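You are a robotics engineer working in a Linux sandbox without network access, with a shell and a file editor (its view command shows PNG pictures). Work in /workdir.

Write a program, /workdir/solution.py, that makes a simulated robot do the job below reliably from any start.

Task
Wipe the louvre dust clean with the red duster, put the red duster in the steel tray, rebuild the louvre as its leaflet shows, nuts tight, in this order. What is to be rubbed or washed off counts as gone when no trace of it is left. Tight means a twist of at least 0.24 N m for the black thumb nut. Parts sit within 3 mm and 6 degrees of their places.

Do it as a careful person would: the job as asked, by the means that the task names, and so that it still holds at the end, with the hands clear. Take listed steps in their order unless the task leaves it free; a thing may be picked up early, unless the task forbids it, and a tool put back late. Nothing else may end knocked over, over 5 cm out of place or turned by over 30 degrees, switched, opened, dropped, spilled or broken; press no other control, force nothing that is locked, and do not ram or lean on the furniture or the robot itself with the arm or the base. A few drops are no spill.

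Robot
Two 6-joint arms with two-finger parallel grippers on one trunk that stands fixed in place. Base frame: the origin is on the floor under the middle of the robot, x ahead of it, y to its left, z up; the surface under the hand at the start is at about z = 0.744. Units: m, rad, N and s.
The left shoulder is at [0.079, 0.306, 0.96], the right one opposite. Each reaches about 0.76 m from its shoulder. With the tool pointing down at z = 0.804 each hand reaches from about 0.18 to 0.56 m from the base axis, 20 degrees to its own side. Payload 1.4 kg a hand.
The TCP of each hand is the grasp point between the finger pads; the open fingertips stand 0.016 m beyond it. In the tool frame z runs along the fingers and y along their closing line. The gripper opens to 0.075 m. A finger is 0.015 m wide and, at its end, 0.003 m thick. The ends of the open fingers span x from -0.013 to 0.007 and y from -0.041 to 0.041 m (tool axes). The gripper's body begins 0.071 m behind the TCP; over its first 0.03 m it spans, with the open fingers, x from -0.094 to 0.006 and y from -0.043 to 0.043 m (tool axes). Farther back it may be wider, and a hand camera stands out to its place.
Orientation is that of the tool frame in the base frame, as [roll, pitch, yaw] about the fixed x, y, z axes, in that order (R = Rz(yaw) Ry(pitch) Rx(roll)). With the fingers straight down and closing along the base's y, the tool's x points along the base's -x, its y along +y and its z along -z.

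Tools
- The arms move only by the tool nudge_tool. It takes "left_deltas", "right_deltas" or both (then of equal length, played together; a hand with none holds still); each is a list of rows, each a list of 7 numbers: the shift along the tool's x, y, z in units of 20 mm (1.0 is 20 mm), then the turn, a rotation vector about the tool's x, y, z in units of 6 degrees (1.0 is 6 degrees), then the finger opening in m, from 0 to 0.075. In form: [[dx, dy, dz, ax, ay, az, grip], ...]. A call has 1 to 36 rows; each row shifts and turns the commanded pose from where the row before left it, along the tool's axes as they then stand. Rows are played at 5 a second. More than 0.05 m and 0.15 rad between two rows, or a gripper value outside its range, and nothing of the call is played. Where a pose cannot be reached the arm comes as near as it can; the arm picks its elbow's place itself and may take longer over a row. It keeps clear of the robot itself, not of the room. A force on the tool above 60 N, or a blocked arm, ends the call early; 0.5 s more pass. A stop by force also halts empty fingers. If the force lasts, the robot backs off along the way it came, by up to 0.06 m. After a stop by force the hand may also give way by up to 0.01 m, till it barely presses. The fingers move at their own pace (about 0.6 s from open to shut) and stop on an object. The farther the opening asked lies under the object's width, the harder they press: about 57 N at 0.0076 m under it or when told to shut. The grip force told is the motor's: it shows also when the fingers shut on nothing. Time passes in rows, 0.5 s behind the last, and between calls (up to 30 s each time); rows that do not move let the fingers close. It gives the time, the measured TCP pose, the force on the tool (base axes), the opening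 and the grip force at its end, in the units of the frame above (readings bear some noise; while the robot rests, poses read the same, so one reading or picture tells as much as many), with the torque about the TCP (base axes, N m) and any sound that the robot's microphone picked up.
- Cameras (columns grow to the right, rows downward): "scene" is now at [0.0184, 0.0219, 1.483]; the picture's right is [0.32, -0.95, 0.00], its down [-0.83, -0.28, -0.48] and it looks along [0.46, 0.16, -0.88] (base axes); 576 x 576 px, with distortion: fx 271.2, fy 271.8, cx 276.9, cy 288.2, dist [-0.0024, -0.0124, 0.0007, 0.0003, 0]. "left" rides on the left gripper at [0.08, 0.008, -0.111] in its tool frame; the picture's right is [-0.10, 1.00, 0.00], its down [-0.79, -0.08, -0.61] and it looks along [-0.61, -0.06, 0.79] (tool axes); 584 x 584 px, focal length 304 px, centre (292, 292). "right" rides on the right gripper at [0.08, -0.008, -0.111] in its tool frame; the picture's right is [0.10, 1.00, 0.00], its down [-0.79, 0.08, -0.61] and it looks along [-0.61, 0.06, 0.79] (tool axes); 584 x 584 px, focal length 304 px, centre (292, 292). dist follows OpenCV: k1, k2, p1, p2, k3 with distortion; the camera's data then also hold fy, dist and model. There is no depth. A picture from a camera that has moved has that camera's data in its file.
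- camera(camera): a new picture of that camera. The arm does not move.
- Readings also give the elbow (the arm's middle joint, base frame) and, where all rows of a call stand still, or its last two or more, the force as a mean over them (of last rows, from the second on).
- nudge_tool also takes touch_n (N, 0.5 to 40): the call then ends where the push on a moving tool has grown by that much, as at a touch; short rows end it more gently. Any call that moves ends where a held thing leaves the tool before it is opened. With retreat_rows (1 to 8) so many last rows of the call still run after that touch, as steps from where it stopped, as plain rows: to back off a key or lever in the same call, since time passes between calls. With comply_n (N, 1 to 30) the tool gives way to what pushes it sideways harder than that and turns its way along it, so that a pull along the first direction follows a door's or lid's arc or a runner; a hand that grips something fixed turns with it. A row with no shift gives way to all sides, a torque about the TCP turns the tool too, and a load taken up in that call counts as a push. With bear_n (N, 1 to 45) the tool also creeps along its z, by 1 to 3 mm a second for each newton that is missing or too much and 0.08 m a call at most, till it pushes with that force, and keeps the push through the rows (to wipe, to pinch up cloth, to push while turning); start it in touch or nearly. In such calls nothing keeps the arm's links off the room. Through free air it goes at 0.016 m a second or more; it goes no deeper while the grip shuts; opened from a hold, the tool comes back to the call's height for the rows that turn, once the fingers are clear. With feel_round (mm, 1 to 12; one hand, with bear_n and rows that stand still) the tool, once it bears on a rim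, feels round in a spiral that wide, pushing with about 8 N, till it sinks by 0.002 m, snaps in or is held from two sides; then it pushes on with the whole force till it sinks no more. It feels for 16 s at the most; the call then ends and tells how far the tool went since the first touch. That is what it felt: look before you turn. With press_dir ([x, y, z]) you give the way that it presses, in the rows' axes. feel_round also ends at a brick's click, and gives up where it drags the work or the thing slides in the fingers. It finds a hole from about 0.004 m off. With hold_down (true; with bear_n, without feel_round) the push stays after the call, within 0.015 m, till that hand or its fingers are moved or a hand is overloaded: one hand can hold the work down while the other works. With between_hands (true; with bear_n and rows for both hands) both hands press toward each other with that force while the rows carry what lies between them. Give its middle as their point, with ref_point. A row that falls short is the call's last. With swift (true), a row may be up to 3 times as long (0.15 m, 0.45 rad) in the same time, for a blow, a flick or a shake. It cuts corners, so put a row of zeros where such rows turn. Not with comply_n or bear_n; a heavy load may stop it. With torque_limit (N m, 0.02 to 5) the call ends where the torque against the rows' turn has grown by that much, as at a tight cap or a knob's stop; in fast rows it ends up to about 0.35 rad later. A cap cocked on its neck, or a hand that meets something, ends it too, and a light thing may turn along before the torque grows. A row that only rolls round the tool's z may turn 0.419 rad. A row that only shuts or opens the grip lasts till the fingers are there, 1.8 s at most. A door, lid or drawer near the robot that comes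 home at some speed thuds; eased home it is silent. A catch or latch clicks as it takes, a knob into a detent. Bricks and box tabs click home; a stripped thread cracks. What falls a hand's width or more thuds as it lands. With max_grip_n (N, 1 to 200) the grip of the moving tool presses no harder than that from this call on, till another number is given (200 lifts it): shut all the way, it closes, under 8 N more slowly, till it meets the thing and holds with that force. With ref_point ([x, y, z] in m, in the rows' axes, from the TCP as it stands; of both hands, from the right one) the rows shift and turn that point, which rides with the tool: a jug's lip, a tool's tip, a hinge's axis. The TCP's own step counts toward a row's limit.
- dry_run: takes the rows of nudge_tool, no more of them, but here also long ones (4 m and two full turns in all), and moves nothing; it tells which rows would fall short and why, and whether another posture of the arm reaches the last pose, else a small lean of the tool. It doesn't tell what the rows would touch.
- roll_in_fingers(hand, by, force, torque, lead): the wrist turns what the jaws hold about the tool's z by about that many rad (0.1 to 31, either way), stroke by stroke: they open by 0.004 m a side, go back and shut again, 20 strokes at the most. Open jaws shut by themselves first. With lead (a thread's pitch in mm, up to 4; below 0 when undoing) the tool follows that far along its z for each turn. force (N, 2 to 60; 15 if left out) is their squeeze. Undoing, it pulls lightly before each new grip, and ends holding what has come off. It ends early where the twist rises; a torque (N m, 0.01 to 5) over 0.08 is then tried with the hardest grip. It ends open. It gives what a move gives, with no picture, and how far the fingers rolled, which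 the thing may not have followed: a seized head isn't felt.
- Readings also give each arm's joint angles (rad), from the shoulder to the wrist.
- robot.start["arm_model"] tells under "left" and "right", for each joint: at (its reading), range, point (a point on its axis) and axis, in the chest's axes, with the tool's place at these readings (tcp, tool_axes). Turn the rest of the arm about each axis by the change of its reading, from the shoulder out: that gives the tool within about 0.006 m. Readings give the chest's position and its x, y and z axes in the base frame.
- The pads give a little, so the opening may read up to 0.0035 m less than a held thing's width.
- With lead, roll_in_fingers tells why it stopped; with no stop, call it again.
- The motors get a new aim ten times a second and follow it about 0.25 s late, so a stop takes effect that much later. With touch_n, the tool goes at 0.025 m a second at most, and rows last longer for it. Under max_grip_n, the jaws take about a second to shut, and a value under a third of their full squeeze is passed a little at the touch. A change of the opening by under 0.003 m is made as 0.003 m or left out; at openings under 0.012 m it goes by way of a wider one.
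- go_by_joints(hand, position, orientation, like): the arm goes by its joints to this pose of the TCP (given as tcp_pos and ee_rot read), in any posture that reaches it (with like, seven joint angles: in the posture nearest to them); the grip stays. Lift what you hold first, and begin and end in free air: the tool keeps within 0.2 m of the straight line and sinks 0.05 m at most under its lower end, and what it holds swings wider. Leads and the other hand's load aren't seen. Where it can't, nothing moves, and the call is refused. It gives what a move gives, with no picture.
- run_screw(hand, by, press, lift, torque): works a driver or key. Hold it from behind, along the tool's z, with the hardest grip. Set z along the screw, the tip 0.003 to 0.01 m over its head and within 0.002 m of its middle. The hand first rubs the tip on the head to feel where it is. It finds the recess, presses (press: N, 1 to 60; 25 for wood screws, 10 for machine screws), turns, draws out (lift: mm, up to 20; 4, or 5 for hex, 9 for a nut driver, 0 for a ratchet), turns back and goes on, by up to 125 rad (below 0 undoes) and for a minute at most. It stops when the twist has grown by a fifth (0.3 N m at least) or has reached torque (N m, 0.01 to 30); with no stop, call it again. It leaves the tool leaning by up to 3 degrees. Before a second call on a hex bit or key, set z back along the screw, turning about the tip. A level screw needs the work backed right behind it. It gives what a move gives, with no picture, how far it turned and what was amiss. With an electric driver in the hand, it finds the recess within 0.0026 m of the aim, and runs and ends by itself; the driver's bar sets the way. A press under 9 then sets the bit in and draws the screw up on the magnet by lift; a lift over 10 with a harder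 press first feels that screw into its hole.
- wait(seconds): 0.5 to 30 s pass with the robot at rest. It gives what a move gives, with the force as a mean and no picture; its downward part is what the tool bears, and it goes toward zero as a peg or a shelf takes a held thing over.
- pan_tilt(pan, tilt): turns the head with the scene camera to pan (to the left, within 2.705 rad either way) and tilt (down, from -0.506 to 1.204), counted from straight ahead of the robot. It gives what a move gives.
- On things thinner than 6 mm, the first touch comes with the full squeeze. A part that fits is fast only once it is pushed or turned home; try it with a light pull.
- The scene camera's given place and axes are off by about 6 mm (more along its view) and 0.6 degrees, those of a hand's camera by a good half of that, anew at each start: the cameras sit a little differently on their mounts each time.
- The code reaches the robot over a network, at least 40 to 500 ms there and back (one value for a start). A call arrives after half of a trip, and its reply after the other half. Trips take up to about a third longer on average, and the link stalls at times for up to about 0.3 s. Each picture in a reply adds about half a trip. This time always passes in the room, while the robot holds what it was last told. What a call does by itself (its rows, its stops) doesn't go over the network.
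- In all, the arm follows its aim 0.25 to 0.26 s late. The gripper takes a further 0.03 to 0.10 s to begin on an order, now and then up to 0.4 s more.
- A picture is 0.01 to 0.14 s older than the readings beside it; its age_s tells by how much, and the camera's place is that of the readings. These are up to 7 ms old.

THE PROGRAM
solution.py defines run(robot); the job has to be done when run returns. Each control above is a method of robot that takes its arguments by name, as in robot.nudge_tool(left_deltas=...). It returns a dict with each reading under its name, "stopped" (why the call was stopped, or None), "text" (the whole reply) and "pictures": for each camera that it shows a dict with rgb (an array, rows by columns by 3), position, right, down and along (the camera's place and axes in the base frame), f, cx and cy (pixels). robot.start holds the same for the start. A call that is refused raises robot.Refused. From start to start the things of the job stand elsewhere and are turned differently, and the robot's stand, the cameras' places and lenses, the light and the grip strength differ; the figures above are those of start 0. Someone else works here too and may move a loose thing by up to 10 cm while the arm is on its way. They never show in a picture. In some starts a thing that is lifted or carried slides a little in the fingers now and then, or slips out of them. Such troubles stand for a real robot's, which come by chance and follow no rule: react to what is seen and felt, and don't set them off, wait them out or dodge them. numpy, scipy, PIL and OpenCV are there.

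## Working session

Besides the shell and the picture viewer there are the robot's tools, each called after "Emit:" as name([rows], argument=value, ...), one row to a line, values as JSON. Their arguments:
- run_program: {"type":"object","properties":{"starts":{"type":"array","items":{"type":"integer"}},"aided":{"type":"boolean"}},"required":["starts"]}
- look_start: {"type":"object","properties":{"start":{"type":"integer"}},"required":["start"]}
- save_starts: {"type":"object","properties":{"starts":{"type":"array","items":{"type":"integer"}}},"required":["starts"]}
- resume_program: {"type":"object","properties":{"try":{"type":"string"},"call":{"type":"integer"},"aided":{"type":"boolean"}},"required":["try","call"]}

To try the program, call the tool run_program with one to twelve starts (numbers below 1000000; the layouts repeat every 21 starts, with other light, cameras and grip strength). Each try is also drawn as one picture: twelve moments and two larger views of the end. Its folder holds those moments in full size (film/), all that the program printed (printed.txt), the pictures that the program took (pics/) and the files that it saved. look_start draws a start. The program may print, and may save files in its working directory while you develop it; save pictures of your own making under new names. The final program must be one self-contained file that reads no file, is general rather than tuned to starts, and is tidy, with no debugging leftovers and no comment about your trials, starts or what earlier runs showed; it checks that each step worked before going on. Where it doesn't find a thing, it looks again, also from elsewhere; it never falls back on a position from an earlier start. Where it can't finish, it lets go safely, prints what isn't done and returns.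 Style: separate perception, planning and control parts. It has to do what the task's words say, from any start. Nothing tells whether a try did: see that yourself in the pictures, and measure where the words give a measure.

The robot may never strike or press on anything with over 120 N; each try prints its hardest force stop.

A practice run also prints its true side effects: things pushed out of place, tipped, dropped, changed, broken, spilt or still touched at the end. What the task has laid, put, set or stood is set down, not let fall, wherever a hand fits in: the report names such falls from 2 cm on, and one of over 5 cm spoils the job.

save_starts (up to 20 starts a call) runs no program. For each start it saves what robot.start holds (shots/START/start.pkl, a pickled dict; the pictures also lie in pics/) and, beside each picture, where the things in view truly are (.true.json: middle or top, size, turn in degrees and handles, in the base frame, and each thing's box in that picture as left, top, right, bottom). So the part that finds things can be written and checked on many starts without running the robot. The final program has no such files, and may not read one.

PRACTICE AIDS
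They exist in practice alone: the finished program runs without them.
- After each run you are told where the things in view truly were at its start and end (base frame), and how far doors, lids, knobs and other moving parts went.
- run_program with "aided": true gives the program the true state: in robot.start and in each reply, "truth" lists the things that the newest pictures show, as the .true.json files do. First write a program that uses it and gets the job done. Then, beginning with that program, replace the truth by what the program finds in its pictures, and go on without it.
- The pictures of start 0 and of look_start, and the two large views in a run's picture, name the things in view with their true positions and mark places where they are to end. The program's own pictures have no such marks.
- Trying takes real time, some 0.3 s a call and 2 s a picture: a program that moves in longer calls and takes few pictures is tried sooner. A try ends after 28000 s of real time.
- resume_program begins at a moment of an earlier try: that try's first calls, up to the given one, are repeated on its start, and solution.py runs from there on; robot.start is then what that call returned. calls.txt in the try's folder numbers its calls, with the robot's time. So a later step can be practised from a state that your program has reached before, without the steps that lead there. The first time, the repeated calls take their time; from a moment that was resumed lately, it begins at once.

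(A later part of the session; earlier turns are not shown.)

```bash
cd /workdir && cat src/70_arm.py && cat dev/x8.py
```

```text
# ======================================================================================================
# Control: moving one arm
# ======================================================================================================


class Trouble(Exception):
    """A step did not go as it should."""


class Arm:
    """Plays joint paths as rows of nudge_tool and keeps track of the commanded pose.

    The joints stick a few millimetres short of their aim. Rocking them ever less about the aim
    brings them to rest on it.
    """

    ROW_SHIFT, ROW_TURN, ROWS = 0.045, 0.14, 36
    LAG = np.array([5, 13, 8, 7, 8, 8]) * 0.001
    STIFFNESS = np.array([250, 250, 250, 60, 30, 30])
    ROCKING = np.array([0.6, 0, 0, 0, 1, 1])
    SETTLING = np.r_[np.linspace(0.022, 0.004, 8) * (-1) ** np.arange(8), 0]

    def __init__(self, robot, name, side):
        self.robot, self.name, self.kinematics = robot, name, Kinematics(side)
        self.calibration, self.whites, self.parked = None, [], False
        self.lag, self.trim = self.LAG, np.zeros(6)
        self.take(robot.start)
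        self.aim, self.grip = self.reading, Hand.OPEN
        self.told_mount = inv(self.reading) @ Picture(robot.start["pictures"][name]).told

    def take(self, reply):
        def value(key):
            return reply[f"{self.name}_{key}"]

        self.reading = pose(value("tcp_pos"), Rotation.from_euler("xyz", value("ee_rot")).as_matrix())
        self.q = self.kinematics.inverse(self.reading)
        self.opening, self.squeeze = value("gripper_width"), value("gripper_force")
        self.force, self.moment = np.array(value("wrist_force")), np.array(value("moment"))
        self.angles, self.stopped = value("joint angles"), reply["stopped"]

    @property
    def tool(self):
        return self.calibration.tool(self.q)

    @property
    def aimed_joints(self):
        return self.kinematics.inverse(self.aim)

    def links(self):
        joints = apply(self.calibration.base(self.calibration.values), self.kinematics.chain(self.q)[0])
        return [(joints[i], joints[i + 1]) for i in (1, 2, 3)]

    def blocks(self):
        """The links and the hand, with some room round them."""
        hand = Box(self.tool @ pose([0.005, 0, 0.03]), (0.24, 0.15, 0.26))
        return [Box.round_line(a, b, 0.05) for a, b in self.links()] + [hand]

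    def silhouette(self):
        """Convex sets of points that cover the arm in a picture."""
        ball = np.array([way for way in itertools.product((-1, 0, 1), repeat=3) if any(way)])
        ball = 0.058 * ball / norm(ball)[:, None]
        hand = Hand.blocks_in_view(self.opening) + [Hand.MOTOR.corners(), np.vstack([Hand.CAMERA.corners(), Hand.MOTOR.corners()[:4]])]
        return [np.vstack([a + ball, b + ball]) for a, b in self.links()] + [apply(self.tool, points) for points in hand]

    def rows_to(self, joints, grips, longest):
        aims, rows, last = self.kinematics.forward(joints), [], self.aim
        for aim, grip in zip(aims, grips):
            step = untwist(inv(last) @ aim)
            pieces = int(max(norm(step[3:]) / self.ROW_SHIFT, norm(step[:3]) / self.ROW_TURN) / longest) + 1
            for piece in blend(last, aim, np.arange(1, pieces + 1) / pieces):
                step = untwist(inv(last) @ piece)
                rows.append(([*step[3:] / 0.02, *step[:3] / (6 * DEG), grip], piece))
                last = piece
        return rows

    def anchor(self):
        """Rows count from the commanded pose, which no reading tells and which the robot may shift. This sets it anew."""
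        orientation = Rotation.from_matrix(self.aim[:3, :3]).as_euler("xyz")
        try:
            self.take(self.robot.go_by_joints(hand=self.name, position=place_of(self.aim).tolist(),
                                              orientation=orientation.tolist(), like=list(self.angles)))
        except self.robot.Refused:
            if norm(place_of(self.reading) - place_of(self.aim)) > 0.012:
                self.aim = self.reading

    def play(self, joints, grip=None, may_stop=False, **options):
        """Runs through joint angles, one row each. Tells whether all rows ran."""
        grips = np.broadcast_to(self.grip if grip is None else grip, len(joints)).clip(0, Hand.OPEN)
        rows = self.rows_to(np.asarray(joints), grips, 3 if options.get("swift") else 1)
        self.parked = False
        for first in range(0, len(rows), self.ROWS):
            deltas, aims = zip(*rows[first:first + self.ROWS])
            try:
                self.take(self.robot.nudge_tool(**{f"{self.name}_deltas": np.round(deltas, 6).tolist()}, **options))
            except self.robot.Refused as refusal:
                raise Trouble(f"a move was refused: {refusal}") from None
            self.aim, self.grip = self.reading if self.stopped else aims[-1], deltas[-1][6]
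            if self.stopped and may_stop:
                return False
            if self.stopped:
                raise Trouble(f"the {self.name} arm stopped: {self.stopped}")
        return True

    def paced(self, path, speed=1.0):
        """A dense joint path thinned out to rows that start and end gently."""
        steps = untwist(inv(self.kinematics.forward(path[:-1])) @ self.kinematics.forward(path[1:]))
        effort = np.r_[0, np.cumsum(np.maximum(norm(steps[:, 3:]) / self.ROW_SHIFT, norm(steps[:, :3]) / self.ROW_TURN) + 1e-9)]
        count = int(1.25 * effort[-1] / speed) + 2
        shares = 0.6 * np.arange(1, count + 1) / count + 0.4 * eased(count)
        return np.stack([np.interp(shares * effort[-1], effort, column) for column in path.T], 1)

    def led(self, tools):
        """Rows through true poses, each joint's aim leading by as much as that joint lags."""
        joints = self.calibration.joints(tools)
        leads = [np.zeros(6)]
        for step in np.diff(np.vstack([self.q, joints]), axis=0):
            leads.append(np.clip(leads[-1] + step / 0.008, -1, 1))
        return joints + self.trim + self.lag * leads[1:] * np.abs(leads[1:])

    def line(self, tool, step=0.005):
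        way = untwist(inv(self.tool) @ tool)
        count = int(max(norm(way[3:]) / step, norm(way[:3]) / (6 * step))) + 1
        return self.led(blend(self.tool, tool, np.arange(1, count + 1) / count))

    def glide(self, tool, grip=None, step=0.005):
        """Moves straight to a true pose through free air, and learns from where the joints come to rest."""
        way = self.calibration.joints(tool) - self.q
        self.play(self.line(tool, step), grip)
        short = (self.calibration.joints(tool) - self.q) * np.sign(way)
        self.lag = np.clip(self.lag + 0.25 * np.clip(short, -0.006, 0.006) * (np.abs(way) > 0.025), 0.5 * self.LAG, 1.8 * self.LAG)

    def press(self, tool, step=0.005):
        """Moves straight toward a pose that something may keep it from reaching."""
        self.play(self.line(tool, step))

    def miss(self, tool):
        """From a true pose to the tool's own: turn and shift, in the room's axes."""
        return np.r_[rotvec(self.tool[:3, :3] @ tool[:3, :3].T), place_of(self.tool) - place_of(tool)]

    def settle(self, tool, tolerance=0.0007, tries=4):
        """Rocks the joints that move the tool sideways, ever less, until they rest where this pose wants them."""
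        joints = self.calibration.joints(tool)
        for _ in range(tries):
            aside = untwist(inv(tool) @ self.calibration.tool(np.where(self.ROCKING, self.q, joints)))
            if norm(aside[3:]) + 0.06 * norm(aside[:3]) < tolerance:
                break
            middle = np.where(self.ROCKING, joints, self.aimed_joints)
            self.play(middle + np.outer(self.SETTLING, self.ROCKING))

    def poise(self, tool, point, tolerance, tries=4):
        """Comes down to a pose until a point that rides with the tool is plumb above where it should be.

        What the load makes the joints sag is trimmed out of the aims that follow.
        """
        for attempt in range(tries):
            self.glide(raised(tool, 0.018), step=0.008)
            self.settle(raised(tool, 0.018), tolerance, 2)
            self.glide(tool)
            self.trim += 0.7 * np.clip(self.calibration.joints(tool) - self.q, -0.012, 0.012) * (self.ROCKING == 0)
            if norm((apply(self.tool, [point]) - apply(tool, [point]))[0] * [1, 1, 0.2]) < tolerance * (1 + attempt / 4):
                break

    def strain(self, point, forces):
        """How far the joints' aims must lead for a point of the tool to push with these forces."""
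        in_base = forces @ self.calibration.base(self.calibration.values)[:3, :3]
        return in_base @ self.kinematics.levers(self.q, point) / self.STIFFNESS

    def comb(self, tool, point, reach, force=3.5):
        """Bears down on a point of the tool and rubs it to and fro while creeping outward, so that no hole is missed."""
        count = 3 * int(2 * reach / 0.00075)
        track = np.c_[np.linspace(-reach, reach, count), (reach + 0.006) * np.cos(np.arange(count) * np.pi / 3)]
        tools = shifted(tool, track @ rot_about(2, heading_to(self.calibration, apply(tool, [point])[0]))[:, :2].T)
        self.play(self.led(raised(np.array([self.tool, tool, tools[0], tools[0]]), [0.005, 0.008, 0.008, 0.002])))
        joints = self.calibration.joints(tools)
        creep = np.sign(joints[-6:].sum(0) - joints[:6].sum(0)) * (self.ROCKING == 0)
        self.play(joints + self.trim + self.lag * creep + self.strain(point, -force * UP))

    def drag(self, tool, way):
        """Sets the shut fingertips down, draws them along and lifts them off."""
        self.glide(raised(tool, 0.02), 0.0, step=0.008)
        self.settle(raised(tool, 0.02), 0.002)
        self.press(tool)
        self.press(shifted(tool, way), step=0.008)
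        self.glide(within_reach(self.calibration, shifted(tool, 0.9 * way + HOVER * UP)), step=0.008)

    def set_fingers(self, opening, force=200):
        self.play([self.aimed_joints], opening, max_grip_n=force)

    def let_go(self, opening, may_stop=False):
        """Stops pressing, then opens the fingers."""
        self.play([self.q, self.q], [self.grip, opening], may_stop)
import random
_R=random.Random(_os.urandom(4))
def _state(arm,tool,point,seat):
    miss=(apply(arm.tool,[point])-apply(tool,[point]))[0]
    if miss[2]>=seat.entry-0.0055: return 'top',miss
    return ('in' if norm(miss[:2])<0.009 and miss[2]>seat.rest-0.003 else 'off'),miss
def _tn(j,goal):
    c=j.workplace;TRUE(c,'',0*UP);ts=[(apply(c.Fi,[t['centre']])[0]-place_of(goal),t) for t in c.robot.last.get('truth',[]) if 'nut' in t['name']]
    ts=[(p,t) for p,t in ts if norm(p)<0.03]
    return f"{(ts[0][0]@goal[:3,:3]*1000).round(1)}t{ts[0][1]['tilt']}" if ts else ''
def _hex(sp,n):
    p=np.array([(sp*(i+j/2),sp*.866*j) for i in range(-5,6) for j in range(-3,4)]);return p[np.argsort(norm((p-[.3,.01])*[1,1.35]))][:n]
def hook(j,arm,key,hold,name,e):
    point=place_of(inv(hold));tool=key@hold;seat=SEATS[NUT]
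    at=lambda:place_of(inv(key)@arm.tool@inv(hold))/MM
    note=lambda w:LOG('  ',w,(at()+e).round(1),_tn(j,j.fitter.grasp.goal))
    R=rot_about(2,heading_to(arm.calibration,place_of(key))) if name=='Q' else key[:3,:3]
    T=lambda x,y,z:shifted(tool,np.stack(np.broadcast_arrays(x,y,z),-1)*MM@R.T)
    pat=dict(P=_hex(1.6,14),Q=[(x,0) for x in (0,1.5,-1.5,3,-3,4.5)],R=_hex(2.8,7))[name]
    for _H['k'],(x,y) in enumerate(pat):
        up=arm.led(np.array([raised(arm.tool,0.006),*T(x,y,np.array([22,25,27,27,26,24,22,20,18.]))]))
        exact=arm.calibration.joints(T(x,y,np.array([22,25,27,27,26,24,22,20,18.])))
        up[1:]=np.where(arm.ROCKING,exact+np.outer(arm.SETTLING,arm.ROCKING),up[1:])
        arm.play(up);note('above')
        a=np.arange(18)*np.pi/3;z=np.linspace(15.5,8.5,18)
        if name=='Q': arm.play(arm.led(T(x,2.5*np.sin(a),z)))
        if name=='R': arm.play(arm.led(T(x+1.5*np.cos(a),y+1.5*np.sin(a),z)))
        arm.press(T(x,y,4.));note('pressed')
        if _state(arm,tool,point,seat)[0]!='top': break
VAR={k:(k,) for k in 'PQR'}
def _nutloop(j,goal,key):
    f=j.fitter;seat=SEATS[NUT]
    if not f.holding: j.fetch(NUT,goal)
    arm=f.grasp.arm;fresh=True
    while _H.setdefault(key,0)<REPS:
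        if fresh: f.carry(seat.clear+0.012)
        hold=inv(f.in_hand@seat.key);k0=f.grasp.goal@seat.key@pose([0.0011,0,0]);point=place_of(inv(hold))
        if fresh: arm.poise(raised(k0@hold,seat.clear+0.004),point,seat.play)
        _H[key]+=1;e=np.array([_R.uniform(-1,1)*ERR[0],_R.uniform(-1,1)*ERR[1],0]);k=k0@pose(e*MM);tool=k@hold
        name=_R.choice(WAYS);hook(j,arm,k,hold,*VAR[name],e);s,m=_state(arm,tool,point,seat)
        G=f.grasp.goal[:3,:3]
        LOG('RESULT',name,s,'k',_H['k'],'tilt',round(np.arcsin(-tool[2,0])/DEG),'reach',round(norm((place_of(tool)-place_of(arm.calibration.root))[:2])*1000),'e',e.round(1)[:2],'first',e.round(1),'end',(m@G*1000+e).round(1),'key',key)
        arm.glide(raised(arm.tool,0.012),step=0.008);fresh=s=='off' or _H[key]%5==0
    f.put_aside()
Job.nutloop=_nutloop
Job.finish=lambda j:None
STEPS=lambda s:s[:1]+[('nut loop','nutloop',g,i) for i,g in enumerate(Job.NUT_GOALS)]
```

```bash
cd /workdir && cat src/90_job.py src/80_cell.py && cat dev/job.py
```

```text
# ======================================================================================================
# The job
# ======================================================================================================


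class Job:
    """The task's steps in their order. Each one checks its result, and raises Trouble to be tried again."""

    TRIES = 7
    STOCK = {DUSTER: 1, TRAY: 1, STRIP: 2, VANE: 9, BAR: 1, NUT: 4}
    STRIP_GOALS = [flat_pose(u, 0, STRIP.size[2], np.pi / 2) for u in STUDS[::2, 0]]
    NUT_GOALS = [pose([*stud, STRIP.size[2] + NUT.size[2]]) for stud in STUDS]

    def __init__(self, robot):
        self.robot, self.workplace, self.at_seat, self.attempt, self.rakings_left = robot, None, None, 0, 6
        self.steps = [("finding the louvre and its parts", "look_round"), ("wiping the dust off", "wipe"),
                      ("putting the duster in the tray", "stow_duster"), ("clearing the frame's opening", "clear_opening")]
        self.steps += [(f"fitting vane {i + 1}", "fit", VANE, pose([0, v, 0])) for i, v in enumerate(SLOTS)]
        self.steps += [("fitting the tie bar", "fit", BAR, flat_pose(0, 0, 0.008, np.pi / 2))]
        self.steps += [("bringing the nuts within reach", "gather_nuts")]
        self.steps += [(f"fitting trim strip {i + 1}", "fit", STRIP, goal) for i, goal in enumerate(self.STRIP_GOALS)]
        self.steps += [(f"fitting and tightening nut {i + 1}", "screw_on", NUT, goal) for i, goal in enumerate(self.NUT_GOALS)]

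    def look_round(self):
        if self.workplace is None:
            self.workplace = Workplace(self.robot)
            self.room, self.fitter, self.wiper = self.workplace.room, Fitter(self.workplace), Wiper(self.workplace)
        self.workplace.clear_view()
        self.workplace.find(self.STOCK)

    def wipe(self):
        for depth in (0.003, 0.006, 0.009):
            self.wiper.fetch_for(self.wiper.stroke_ends())
            self.wiper.wipe(depth)
            if not self.wiper.dust_left():
                return
        raise Trouble("some dust is still to be seen")

    def stow_duster(self):
        self.workplace.find({TRAY: 1})
        if not self.room.all_of(TRAY):
            raise Trouble("the tray is not to be found")
        tray = self.room.all_of(TRAY)[0]
        floor = place_of(tray.place) - (TRAY.size[2] - 0.004) * UP
        if all(np.isinf(leaning(self.room, arm, [floor + 0.02 * UP])[1]) for arm in self.workplace.arms):
            self.workplace.refute(tray)
            raise Trouble("no hand reaches the tray")
        self.wiper.fetch_for([floor + 0.02 * UP])
        self.wiper.lay(floor)
        if not self.room.all_of(TRAY):
            self.room.things.append(tray)
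        if not any(cloth.lies_in(self.room.all_of(TRAY)[0], 0.85 - 0.025 * self.attempt) for cloth in self.room.all_of(DUSTER)):
            raise Trouble("the duster does not lie inside the tray")

    def clear_opening(self):
        """Nuts that lie inside the frame would be shut in by the vanes, so they are set aside first."""
        arm = self.workplace.nearest_arm(np.zeros(3))
        for _ in range(5):
            inside = self.workplace.nuts_in_opening(arm)
            if not inside:
                return
            spots = free_spots(self.room, [arm.calibration], 0.05) or free_spots(self.room, [arm.calibration], 0.03)
            self.fitter.take(inside, [pose(spot + NUT.size[2] * UP) for spot in spots])
            self.fitter.set_down()
        raise Trouble("a nut still lies inside the frame")

    def gather_nuts(self):
        """A nut that the fingers cannot get behind is raked nearer while there is still a loose strip to do it with."""
        arms = self.workplace.arms
        if self.fitter.holding:
            self.fitter.put_aside()
        while self.rakings_left:
            self.workplace.find({NUT: len(STUDS), STRIP: 1})
            far = [nut for nut in self.room.all_of(NUT) if is_out_of_reach(self.room, arms, nut)]
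            if not far or not self.room.all_of(STRIP):
                return
            self.rakings_left -= 1
            nut = self.workplace.seen_again(min(far, key=lambda nut: norm(place_of(nut.place))))
            self.fitter.rake(nut, lambda nut: best_grasp(self.room, arms, [nut], [nut.place]).cost < 2, self.STRIP_GOALS[0])

    def fetch(self, part, goal):
        things = self.workplace.one_more(part)
        if not things:
            raise Trouble(f"no {part.name} is to be found")
        things = sorted((thing for thing in things if thing.astray), key=lambda thing: -thing.place[2, 3])[:1] or things
        if part is VANE:
            things = sorted(things, key=lambda thing: -thing.place[1, 3])[:1]
        self.fitter.take(things, [goal])

    def fit(self, part, goal):
        """After a try that got as far as the seat, looks there first, so that no seat gets a second part."""
        fitter, seat = self.fitter, SEATS[part]
        if fitter.holding and fitter.misfits > 1 and part is not VANE:
            fitter.put_aside()
        elif not fitter.holding and self.at_seat and fitter.sits_right(*self.at_seat, part, goal, seat.rest):
            return
        if not fitter.holding:
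            self.fetch(part, goal)
        if not fitter.carry(seat.clear + 0.012) and part in (BAR, STRIP) and self.attempt % 3 == 0:
            fitter.put_back()
            raise Trouble(f"the {part.name} does not sit in the fingers as it should")
        self.at_seat = fitter.grasp.arm, fitter.grasp.goal @ fitter.grasp.hold
        if not fitter.insert():
            raise Trouble(f"the {part.name} does not go into its seat")
        fitter.release()
        if not fitter.sits_right(*self.at_seat, part, goal, seat.rest):
            raise Trouble(f"the {part.name} is not seen down in its seat")

    def screw_on(self, part, goal):
        self.fit(part, goal)
        nut = min(self.room.all_of(part, fitted=True), key=lambda nut: norm(place_of(nut.place) - place_of(goal)))
        driver = NutDriver(self.workplace, nut)
        self.at_seat = driver.arm, driver.arm.tool
        tight = driver.run_down()
        if not (self.fitter.sits_right(*self.at_seat, part, goal) and tight):
            raise Trouble("the nut has not come down tight")

    def recover(self):
        """Backs the hands off the work, and forgets a part that a hand has lost."""
        if self.fitter.grasp and not self.fitter.holding:
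            self.fitter.grasp.arm.set_fingers(self.fitter.grasp.arm.opening + 0.012)
            self.room.held.place = self.fitter.grasp.arm.tool @ self.fitter.in_hand
            self.room.lose(self.room.held)
            self.fitter.grasp = self.room.held = None
        for arm in self.workplace.arms:
            if arm.tool[2, 3] < 0.06:
                arm.press(within_reach(arm.calibration, raised(arm.tool, 0.07 - arm.tool[2, 3])), step=0.008)

    def do(self, action, *arguments):
        """Tries a step a few times. Gives what was wrong in the end, or None."""
        problem = self.at_seat = None
        for self.attempt in range(self.TRIES):
            try:
                if self.attempt and self.workplace:
                    self.recover()
                return getattr(self, action)(*arguments)
            except Trouble as trouble:
                problem = str(trouble)
        return problem

    def finish(self):
        """Puts down what a hand may still hold, and takes the hands clear."""
        self.recover()
        if self.fitter.holding:
            self.fitter.put_aside()
        if self.wiper.has_duster():
            self.wiper.lay(place_of(self.room.held.place) - DUSTER.size[2] * UP)
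        for arm in self.workplace.arms:
            self.workplace.park(arm)

    def run(self):
        """After a step that cannot be done, only the steps of its own kind are still tried."""
        failed = []
        while self.steps and all(step[1:3] == self.steps[0][1:3] for step in failed):
            problem = self.do(*self.steps[0][1:])
            step = self.steps.pop(0)
            if problem:
                failed.append(step)
                print(f"Not done: {step[0]}, as {problem}.")
            if self.workplace and (failed or not self.steps):
                self.do("finish")
        if self.steps:
            print("Not begun: " + ", ".join(step[0] for step in self.steps) + ".")


def run(robot):
    Job(robot).run()


# ======================================================================================================
# Control: looking, and moving through the room
# ======================================================================================================


SURVEY = [np.stack(grid(u + span(0.1, 0.025), v + span(0.125, 0.025), [TABLE]), -1)
          for u, v in ((0, 0.47), (0, 0.3), (0.24, 0.47), (0.26, 0.22), (0.26, 0), (0.26, -0.25), (0, -0.3), (0.03, -0.47))]


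class Workplace:
    """The two arms, the cameras and what is known of the room. One arm works while the other is parked."""

    def __init__(self, robot):
        self.robot = robot
        self.arms = [Arm(robot, "left", 1), Arm(robot, "right", -1)]
        self.scene_whites, self.refuted = [], []
        self.base = inv(self.frame_in_base())
        self.room = Room(self.base)
        for arm in self.arms:
            mount = camera_mount(Picture(robot.start["pictures"][arm.name]), arm.reading, arm.opening)
            arm.calibration = Calibration(arm.kinematics, self.base, mount)
        self.room.table, self.room.leaflet = find_furniture(self.scene_picture(robot.start))

    def clear_view(self):
        """Parks both arms, turns the head to the frame and takes stock of the furniture."""
        frame = place_of(inv(self.base))
        self.robot.pan_tilt(pan=float(np.arctan2(frame[1], frame[0] + 0.05) / 2), tilt=1.0)
        for arm in self.arms[::-1]:
            self.park(arm)
        table, self.room.leaflet = find_furniture(self.scene_picture())
        if table[3] > self.room.table[3] + 0.05:
            self.arms[0].parked = False
        self.room.table = np.r_[table[0], max(table[1], self.room.table[1]), table[2], max(table[3], self.room.table[3])]
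        if not self.arms[0].parked:
            self.clear_view()

    def frame_in_base(self):
        place = find_frame(Picture(self.robot.start["pictures"]["scene"]))
        for pan in (0.0, 0.6, -0.6):
            if place is None:
                self.robot.pan_tilt(pan=pan, tilt=1.0)
                place = find_frame(Picture(self.robot.camera(camera="scene")["pictures"]["scene"]))
        if place is None:
            raise Trouble("the louvre's frame is not to be seen")
        return place

    def screens(self):
        """Blocks that may hide the frame's edges."""
        blocks = [thing.box(0.001) for thing in self.room.things if thing.fitted]
        return blocks + [Box(raised(block.middle, 0.011), (0.009, 0.009, 0.022)) for block in STUD_BLOCKS]

    def register(self, picture, doubt, whites):
        """Sets a picture's camera pose by the frame's edges and its colours by the frame's white."""
        fit = Fit(picture, FRAME, pose(), doubt, picture.camera, self.screens())
        found = fit.matched > 40 and fit.share > 0.55
        if found:
            picture.camera = inv(fit.place) @ picture.camera
            white = white_in(picture, self.screens())
            whites += [] if white is None else [white]
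        picture.balance(np.median(whites, 0) if whites else np.ones(3))
        return fit if found else None

    def scene_picture(self, reply=None):
        picture = Picture((reply or self.robot.camera(camera="scene"))["pictures"]["scene"])
        picture.camera = self.base @ picture.told
        picture.cover(self.arms[0].silhouette() + self.arms[1].silhouette() + [self.room.platform.corners()], 6)
        self.register(picture, spread(0.5, 5), self.scene_whites)
        return picture

    def picture(self, arm):
        """A picture from a hand's camera. Each one that shows the frame also improves the arm's calibration."""
        picture = Picture(self.robot.camera(camera=arm.name)["pictures"][arm.name])
        arm.q = arm.kinematics.inverse(picture.told @ inv(arm.told_mount))
        picture.camera = arm.calibration.camera(arm.q)
        blocks = [apply(arm.tool, corners) for corners in Hand.blocks_in_view(arm.opening)]
        picture.cover(blocks, 3)
        picture.cover(self.other(arm).silhouette() + [self.room.platform.grown(0.01).corners()], 10)
        fit = self.register(picture, 2.25 * arm.calibration.doubt(arm.q), arm.whites)
        if fit:
            arm.calibration.learn(arm.q, picture.camera, fit.information)
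        return picture

    def way_to(self, arm, joints, load=None, grip=None):
        """Rows that take an arm to these joint angles round all that stands in the room."""
        opening = max(arm.opening, grip or 0)
        path, gap = route(self.room, arm.calibration, arm.aimed_joints, joints, opening, load)
        return arm.paced(path, 1.0 if load is None else 0.7)

    def travel(self, arm, tool, load=None, grip=None):
        arm.play(self.way_to(arm, arm.calibration.joints(tool), load, grip), grip)
        arm.anchor()
        arm.trim[:] = 0

    def park(self, arm):
        if not arm.parked:
            self.room.idle_arm = self.other(arm).blocks()
            arm.play(self.way_to(arm, parking_place(self.room, arm.calibration)))
            arm.parked = True
        self.room.idle_arm = arm.blocks()

    def other(self, arm):
        return self.arms[arm is self.arms[0]]

    def use(self, arm):
        """Clears the way for an arm, and calibrates it before its first work."""
        self.park(self.other(arm))
        if not arm.calibration.views:
            self.calibrate(arm)

    def look(self, arm, points, **wishes):
        """A picture of these points or, if the hand has no room for that, of points nearer to the frame's far half."""
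        points = np.atleast_2d(points)
        for share in (0, 0.25, 0.5, 0.75):
            shift = share * ([0.05, 0, 0] - points.mean(0)) * [1, 1, 0]
            joints, _ = viewpoint(self.room, arm.calibration, arm.q, points + shift, **wishes)
            if joints is not None:
                arm.play(self.way_to(arm, joints, grip=Hand.OPEN), Hand.OPEN)
                return self.picture(arm)
        raise Trouble(f"the {arm.name} hand finds no place to look from")

    def calibrate(self, arm):
        outward = -place_of(arm.calibration.root)
        heading, side = np.arctan2(outward[1], outward[0]), arm.kinematics.side
        whole = [(-0.1, -0.13, 0), (-0.1, 0.13, 0), (0.15, 0.13, 0), (0.15, -0.13, 0)]
        self.look(arm, whole, nearest=0.3, gap=0.06)
        for u, v, turn, nearest in ((0.06, 0.1, 55, 0.2), (-0.04, 0.1, -15, 0.17), (0.05, -0.06, -55, 0.2), (0.1, 0, 10, 0.24)):
            self.look(arm, (u, side * v, 0), yaw=heading + side * turn * DEG, nearest=nearest, gap=0.04)
        if len(arm.calibration.views) < 3:
            raise Trouble(f"the {arm.name} camera does not find the frame")

    def take_stock(self, picture, parts, area=None):
        """Puts what a picture shows of these kinds of things in place of what was known of them there."""
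        room, fresh = self.room, []
        area = room.area_round(np.zeros(3), 1) if area is None else area
        for part in parts:
            view = picture if part is DUSTER else picture.without(room.all_but(part))
            known = [thing for thing in room.all_of(part) if not thing.astray]
            found = things_in(view, part, area)
            for old in known:
                points = apply(old.place, part.skin())
                in_sight = view.shows(points) & (points[:, :2] > area[::2]).all(1) & (points[:, :2] < area[1::2]).all(1)
                if in_sight.mean() > 0.85 or any(new.is_same_as(old) for new in found):
                    room.things.remove(old)
            room.things += found
            fresh += found
        return fresh

    def all_round(self, thing, picture):
        """All things of this kind that a picture shows round the place of this one."""
        if not thing.astray:
            return self.take_stock(picture, [thing.part], self.room.area_round(place_of(thing.place), 0.11 + thing.part.size[0] / 2))
        fit = Fit(picture, thing.part, thing.place, spread((0.3, 0.5, 1), (3, 3, 1)), tones=SEATS[thing.part].tones + ["off table"])
        if fit.share < 0.45:
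            return []
        thing.place = fit.place
        self.room.things.append(thing)
        return [thing]

    def seen_again(self, thing, arm=None):
        """The thing as it is now: from where an arm stands above it, or else from farther off."""
        self.room.things.remove(thing)
        found = arm and self.all_round(thing, self.picture(arm))
        if not found:
            arm = arm or self.nearest_arm(place_of(thing.place))
            self.use(arm)
            found = self.all_round(thing, self.look(arm, thing.box().corners(), nearest=0.2))
        if not found:
            self.refute(thing)
            raise Trouble(f"the {thing.part.name} is not where it was seen")
        return min(found, key=lambda other: norm(place_of(inv(thing.place) @ other.place) / thing.part.size))

    def refute(self, thing):
        """Notes that a thing is not where it was seen. It may be close by."""
        self.refuted.append(place_of(thing.place))
        self.room.lose(thing)

    def times_refuted(self, place):
        return sum(norm(place_of(place) - other) < 0.015 for other in self.refuted)

    def overview(self, parts):
        for arm in self.arms:
            self.park(arm)
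        picture = self.scene_picture()
        for thing in self.take_stock(picture, parts):
            if self.times_refuted(thing.place):
                self.room.things.remove(thing)
        return picture

    def nearest_arm(self, point):
        return min(self.arms, key=lambda arm: norm(place_of(arm.calibration.root) - point))

    def find(self, wanted):
        """Looks until as many loose things of each kind are known as wanted: from above, then with the hands."""
        def lacking():
            return [part for part, count in wanted.items() if len(self.room.all_of(part)) < count]

        if lacking():
            picture = self.overview(lacking())
            for points in sorted(SURVEY, key=lambda points: picture.shows(points, FRAME_BLOCKS).mean()):
                if lacking():
                    arm = self.nearest_arm(points.mean(0))
                    self.use(arm)
                    self.take_stock(self.look(arm, points, nearest=0.22, gap=0.05), lacking())

    def nuts_in_opening(self, arm):
        """The nuts that lie inside the frame. If none shows, it looks again from the sides."""
        opening, inside = np.stack(grid((-0.07, 0.07), (-0.13, 0.13), [TABLE]), -1), []
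        self.use(arm)
        for points in (opening, opening * [1, 0.4, 1] + [0, 0.08, 0], opening * [1, 0.4, 1] - [0, 0.08, 0]):
            if not inside:
                self.take_stock(self.look(arm, points, nearest=0.18), [NUT], np.array([-0.1, 0.1, -0.16, 0.16]))
                inside = [nut for nut in self.room.all_of(NUT) if (np.abs(place_of(nut.place)[:2]) < (0.085, 0.135)).all()]
        return inside

    def look_about(self, arm, part, near):
        """Pictures from three sides of a place where a part may lie."""
        ground, pictures = flat_pose(*place_of(near)[:2], -0.002, yaw_of(near)), []
        for side in (0, 1, -1):
            if part is NUT:
                points, yaw = NUT.box(near, 0.02).corners(), heading_to(arm.calibration, place_of(near)) + side
            else:
                points, yaw = apply(ground, np.stack(grid(span(0.56, 0.28) * part.size[0], side * 0.06 + span(0.05, 0.05), [0]), -1)), None
            pictures.append(self.look(arm, points, nearest=0.2, yaw=yaw))
        return pictures

    def hunt(self, pictures, part, near):
        """The place of one more part that these pictures show, however it lies; or None."""
        known = [thing.place for thing in self.room.things if thing.part is part]
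        for place in Hunt(pictures, part, place_of(near), self.room.low_blocks()).places():
            if self.times_refuted(place) < 2 and not any(coincide(part, place, other) for other in known):
                return place
        return None

    def hunt_for(self, part, near):
        if part is VANE:
            return
        arm = min(self.arms, key=lambda arm: norm(place_of(arm.calibration.root) - place_of(near)) + 0.1 * arm.parked)
        self.use(arm)
        place = self.hunt(self.look_about(arm, part, near), part, near)
        if place is not None:
            self.room.things.append(Thing(part, place, astray=not (part is NUT and place[2, 3] < TABLE + 0.018)))

    def one_more(self, part):
        """The loose parts of a kind. Looks for those that were lost, then for those laid out, then everywhere."""
        room = self.room
        for thing in [thing for thing in room.lost if thing.part is part]:
            room.lost.remove(thing)
            self.hunt_for(part, raised(thing.place, -max(thing.place[2, 3], 0)))
        self.find({part: 1})
        for u, v in [(0, 0), (0.13, 0), *(points.mean(0)[:2] for points in SURVEY)]:
            if not room.all_of(part):
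                self.hunt_for(part, flat_pose(u, v, 0, np.pi / 2 * (u > 0.2 or v == 0)))
        return room.all_of(part)
def before(cls,name,fn):
    f=getattr(cls,name)
    def g(self,*a,**k): fn(self,*a,**k);return f(self,*a,**k)
    setattr(cls,name,g)
_LF=[None]
wrap_method(Fit,'__init__',lambda f,r,*a,**k:_LF.__setitem__(0,f))
FT=lambda:f'fit {_LF[0].matched}/{_LF[0].seen}/{_LF[0].total} {(_LF[0].motion*SC).round(1)}'
Trouble.__init__=lambda s,*a:LOG('TROUBLE',*a)
wrap_method(Job,'do',lambda j,r,*a:r and LOG('SKIPPED',r))
before(Job,'do',lambda j,*a:checkpoint(j,j.robot,j.steps[0][0] if j.steps and a[0]!='finish' else 'finish'))
wrap_method(Workplace,'take_stock',lambda c,r,p,parts,*a:LOG('stock',' '.join(f'{t.part.name.split()[-1]}({t.place[0,3]*1000:.0f},{t.place[1,3]*1000:.0f})' for t in r),[len(c.room.all_of(P)) for P in Job.STOCK]))
before(Fitter,'pick',lambda s,g:LOG('grasp',g.arm.name,round(g.cost,2),TL(g.tool),'->',TL(g.goal@g.hold)))
wrap_method(Arm,'set_fingers',lambda a,r,*x:LOG('fingers',a.opening,a.squeeze))
_KD=[]
wrap_method(Arm,'press',lambda a,r,T,**k:(LOG(' press',(a.miss(T)*SC).round(1)[3:],a.force[2]),_KD.append((a.name,a.q,a.aimed_joints,a.force,a.moment))))
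before(Arm,'comb',lambda a,T,p,r:LOG('comb',r*1000))
wrap_method(Arm,'poise',lambda a,r,T,*x:LOG(' poise',(a.miss(T)*SC).round(1)[2:]))
wrap_method(Fitter,'carry',lambda s,r,h:LOG('held',r or 'UNSEEN',FT(),TRUE(s.workplace,s.grasp.thing.part.name,place_of(_LF[0].place)),'mine',P6(s.grasp.arm.tool@s.in_hand@pose([0,0,-s.grasp.thing.part.size[2]/2]))))
wrap_method(Fitter,'swing_onto_far_stud',lambda s,r,*a:LOG('swung',r,FT()))
wrap_method(Fitter,'work_in',lambda s,r,T,p,e:LOG('in',r,s.grasp.thing.part.name[-3:],((apply(s.grasp.arm.tool,[p])-apply(T,[p]))[0]@s.grasp.goal[:3,:3]*1000).round(1)))
wrap_method(Fitter,'is_caught',lambda s,r,*a:LOG('caught',r))
_H={}
wrap_method(BarLayer,'move',lambda s,r,*a:_H.setdefault('mv',[]).append((place_of(inv(s.pocket)@s.arm.tool@s.corner)*[1,-s.side,1]/MM).round().astype(int)))
wrap_method(BarLayer,'lay_in',lambda s,r:LOG('laid',r,*_H.pop('mv')[:6]))
def _slid(a,r,rep):
    j=_H.get('job');f=j and getattr(j,'fitter',None)
    if not(f and f.grasp and f.grasp.arm is a and f.in_hand is not None): return
    P=f.grasp.thing.part;c=apply(a.tool@f.in_hand,[[0,0,-P.size[2]/2]])[0]
    if _H.get('g') is not f.grasp: _H.update(g=f.grasp,p=None,lost=False)
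    if not f.holding and a.opening<P.size[1] and not _H['lost']: LOG('  LOST',P.name,a.opening,(c*1000).round());_H['lost']=True
    ts=sorted([(apply(j.workplace.base,[t['centre']])[0],t) for t in rep.get('truth',[]) if P.name in t['name'] and 'centre' in t],key=lambda x:norm(x[0]-c))[:1]
    if ts and norm(ts[0][0]-c)<0.06 and f.holding:
        p=apply(inv(a.tool),[ts[0][0]-_OFF(j.workplace)])[0];p=apply(inv(f.grasp.hold@pose()) if 0 else f.grasp.hold,[p])[0]
        if _H['p'] is None: _H['p']=p
        elif norm(p-_H['p'])>0.0035: LOG('  SLID',P.name.split()[-1],((p-_H['p'])*1000).round(),'tilt',ts[0][1].get('tilt'),'h',round(c[2]*1000));_H['p']=p
def _OFF(c):
    TRUE(c,'',0*UP) if not hasattr(c,'Fi') else 0
    return -apply(c.Fi@inv(c.base),[[0,0,0]])[0] if hasattr(c,'Fi') else 0
wrap_method(Arm,'take',_slid)
wrap_method(Fitter,'sits_right',lambda s,r,a,T,P,g,*x:LOG('sits',r,TRUE(s.workplace,P.name,place_of(g))))
wrap_method(Arm,'settle',lambda a,r,T,*x:'VERB' in globals() and LOG('  settle q',((a.q-a.calibration.joints(T))*1000).round(),'aim',((a.aimed_joints-a.calibration.joints(T))*1000).round(),'lag',(a.lag*1000).round()))
before(Arm,'drag',lambda a,T,w:LOG('drag',a.name,TL(T),w*1000))
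def _far(j):
    j.workplace.find({NUT:1});n=max(j.room.all_of(NUT),key=lambda n:min(norm(place_of(n.place)-place_of(a.calibration.root)) for a in j.workplace.arms));j.fitter.take([n],[pose([*STUDS[0],0.019])]);j.fitter.put_aside()
Job.far=_far
_TW=[]
wrap_method(NutDriver,'stroke',lambda s,r,*a:_TW.append('S' if s.arm.stopped else round(float(s.arm.moment[2])*100)))
wrap_method(NutDriver,'tighten',lambda s,r:_TW.append('T%d'%round(s.arm.moment[2]*100)))
def _rd(s,r): LOG('driven',r,s.arm.name,round((s.turning.first-s.turning.last)/DEG),TL(s.turning.tools(0.))[-20:],*_TW);_TW.clear()
wrap_method(NutDriver,'run_down',_rd)
before(Wiper,'take',lambda s,p:LOG('pinch',p.arm.name,round(p.cost,2),TL(p.tool),P6(p.cloth.place)))
wrap_method(Wiper,'wipe',lambda s,r,d:LOG('wiped',TL(s.arm.tool)))
wrap_method(Wiper,'dust_left',lambda s,r:LOG('dust left',r))
wrap_method(Cloth,'lies_in',lambda s,r,t,*x:LOG('in tray',r,(lambda l:((np.abs(l)<TRAY.size[:2]/2+0.008).all(1).mean().round(2),l.mean(0)*1000))(apply(inv(t.place),s.points)[:,:2])))
wrap_method(Workplace,'hunt',lambda s,r,ps,P,T:LOG('HUNT',P.name,P6(T),r is not None and (P6(r),r[2,:3].round(2)),TRUE(s,P.name,place_of(T if r is None else r))))
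def _wrapf(name,after):
    f=globals()[name]
    def g(*a,**k):
        r=f(*a,**k);after(r,*a,**k);return r
    globals()[name]=g
_wrapf('dust_in',lambda r,p:LOG('dust',r[0].mean().round(2),r[1].sum()))
_wrapf('seated_place',lambda r,p,P,g,*a:LOG('  seen',r is not None and (untwist(inv(g)@r)*SC)[[1,5]].round(1)))
_wrapf('route',lambda r,*a:r[1]<0.003 and LOG('ROUTE GAP',round(r[1]*1000,1)))
def run(robot):
    robot=Spy(robot)
    try:
        job=restore(robot) or Job(robot)
        if 'STEPS' in globals(): job.steps=STEPS(job.steps)
        _H['job']=job
        job.run()
        while 'GOON' in globals() and job.steps and job.workplace: LOG('SKIPPED');job.run()
        LOG('END t',robot.t,'real',round(_time.time()-_T0),'left',len(job.steps))
    except Exception: LOG(_tb.format_exc());print(_tb.format_exc()[-200:])
    dump(robot,kd=_KD)
```

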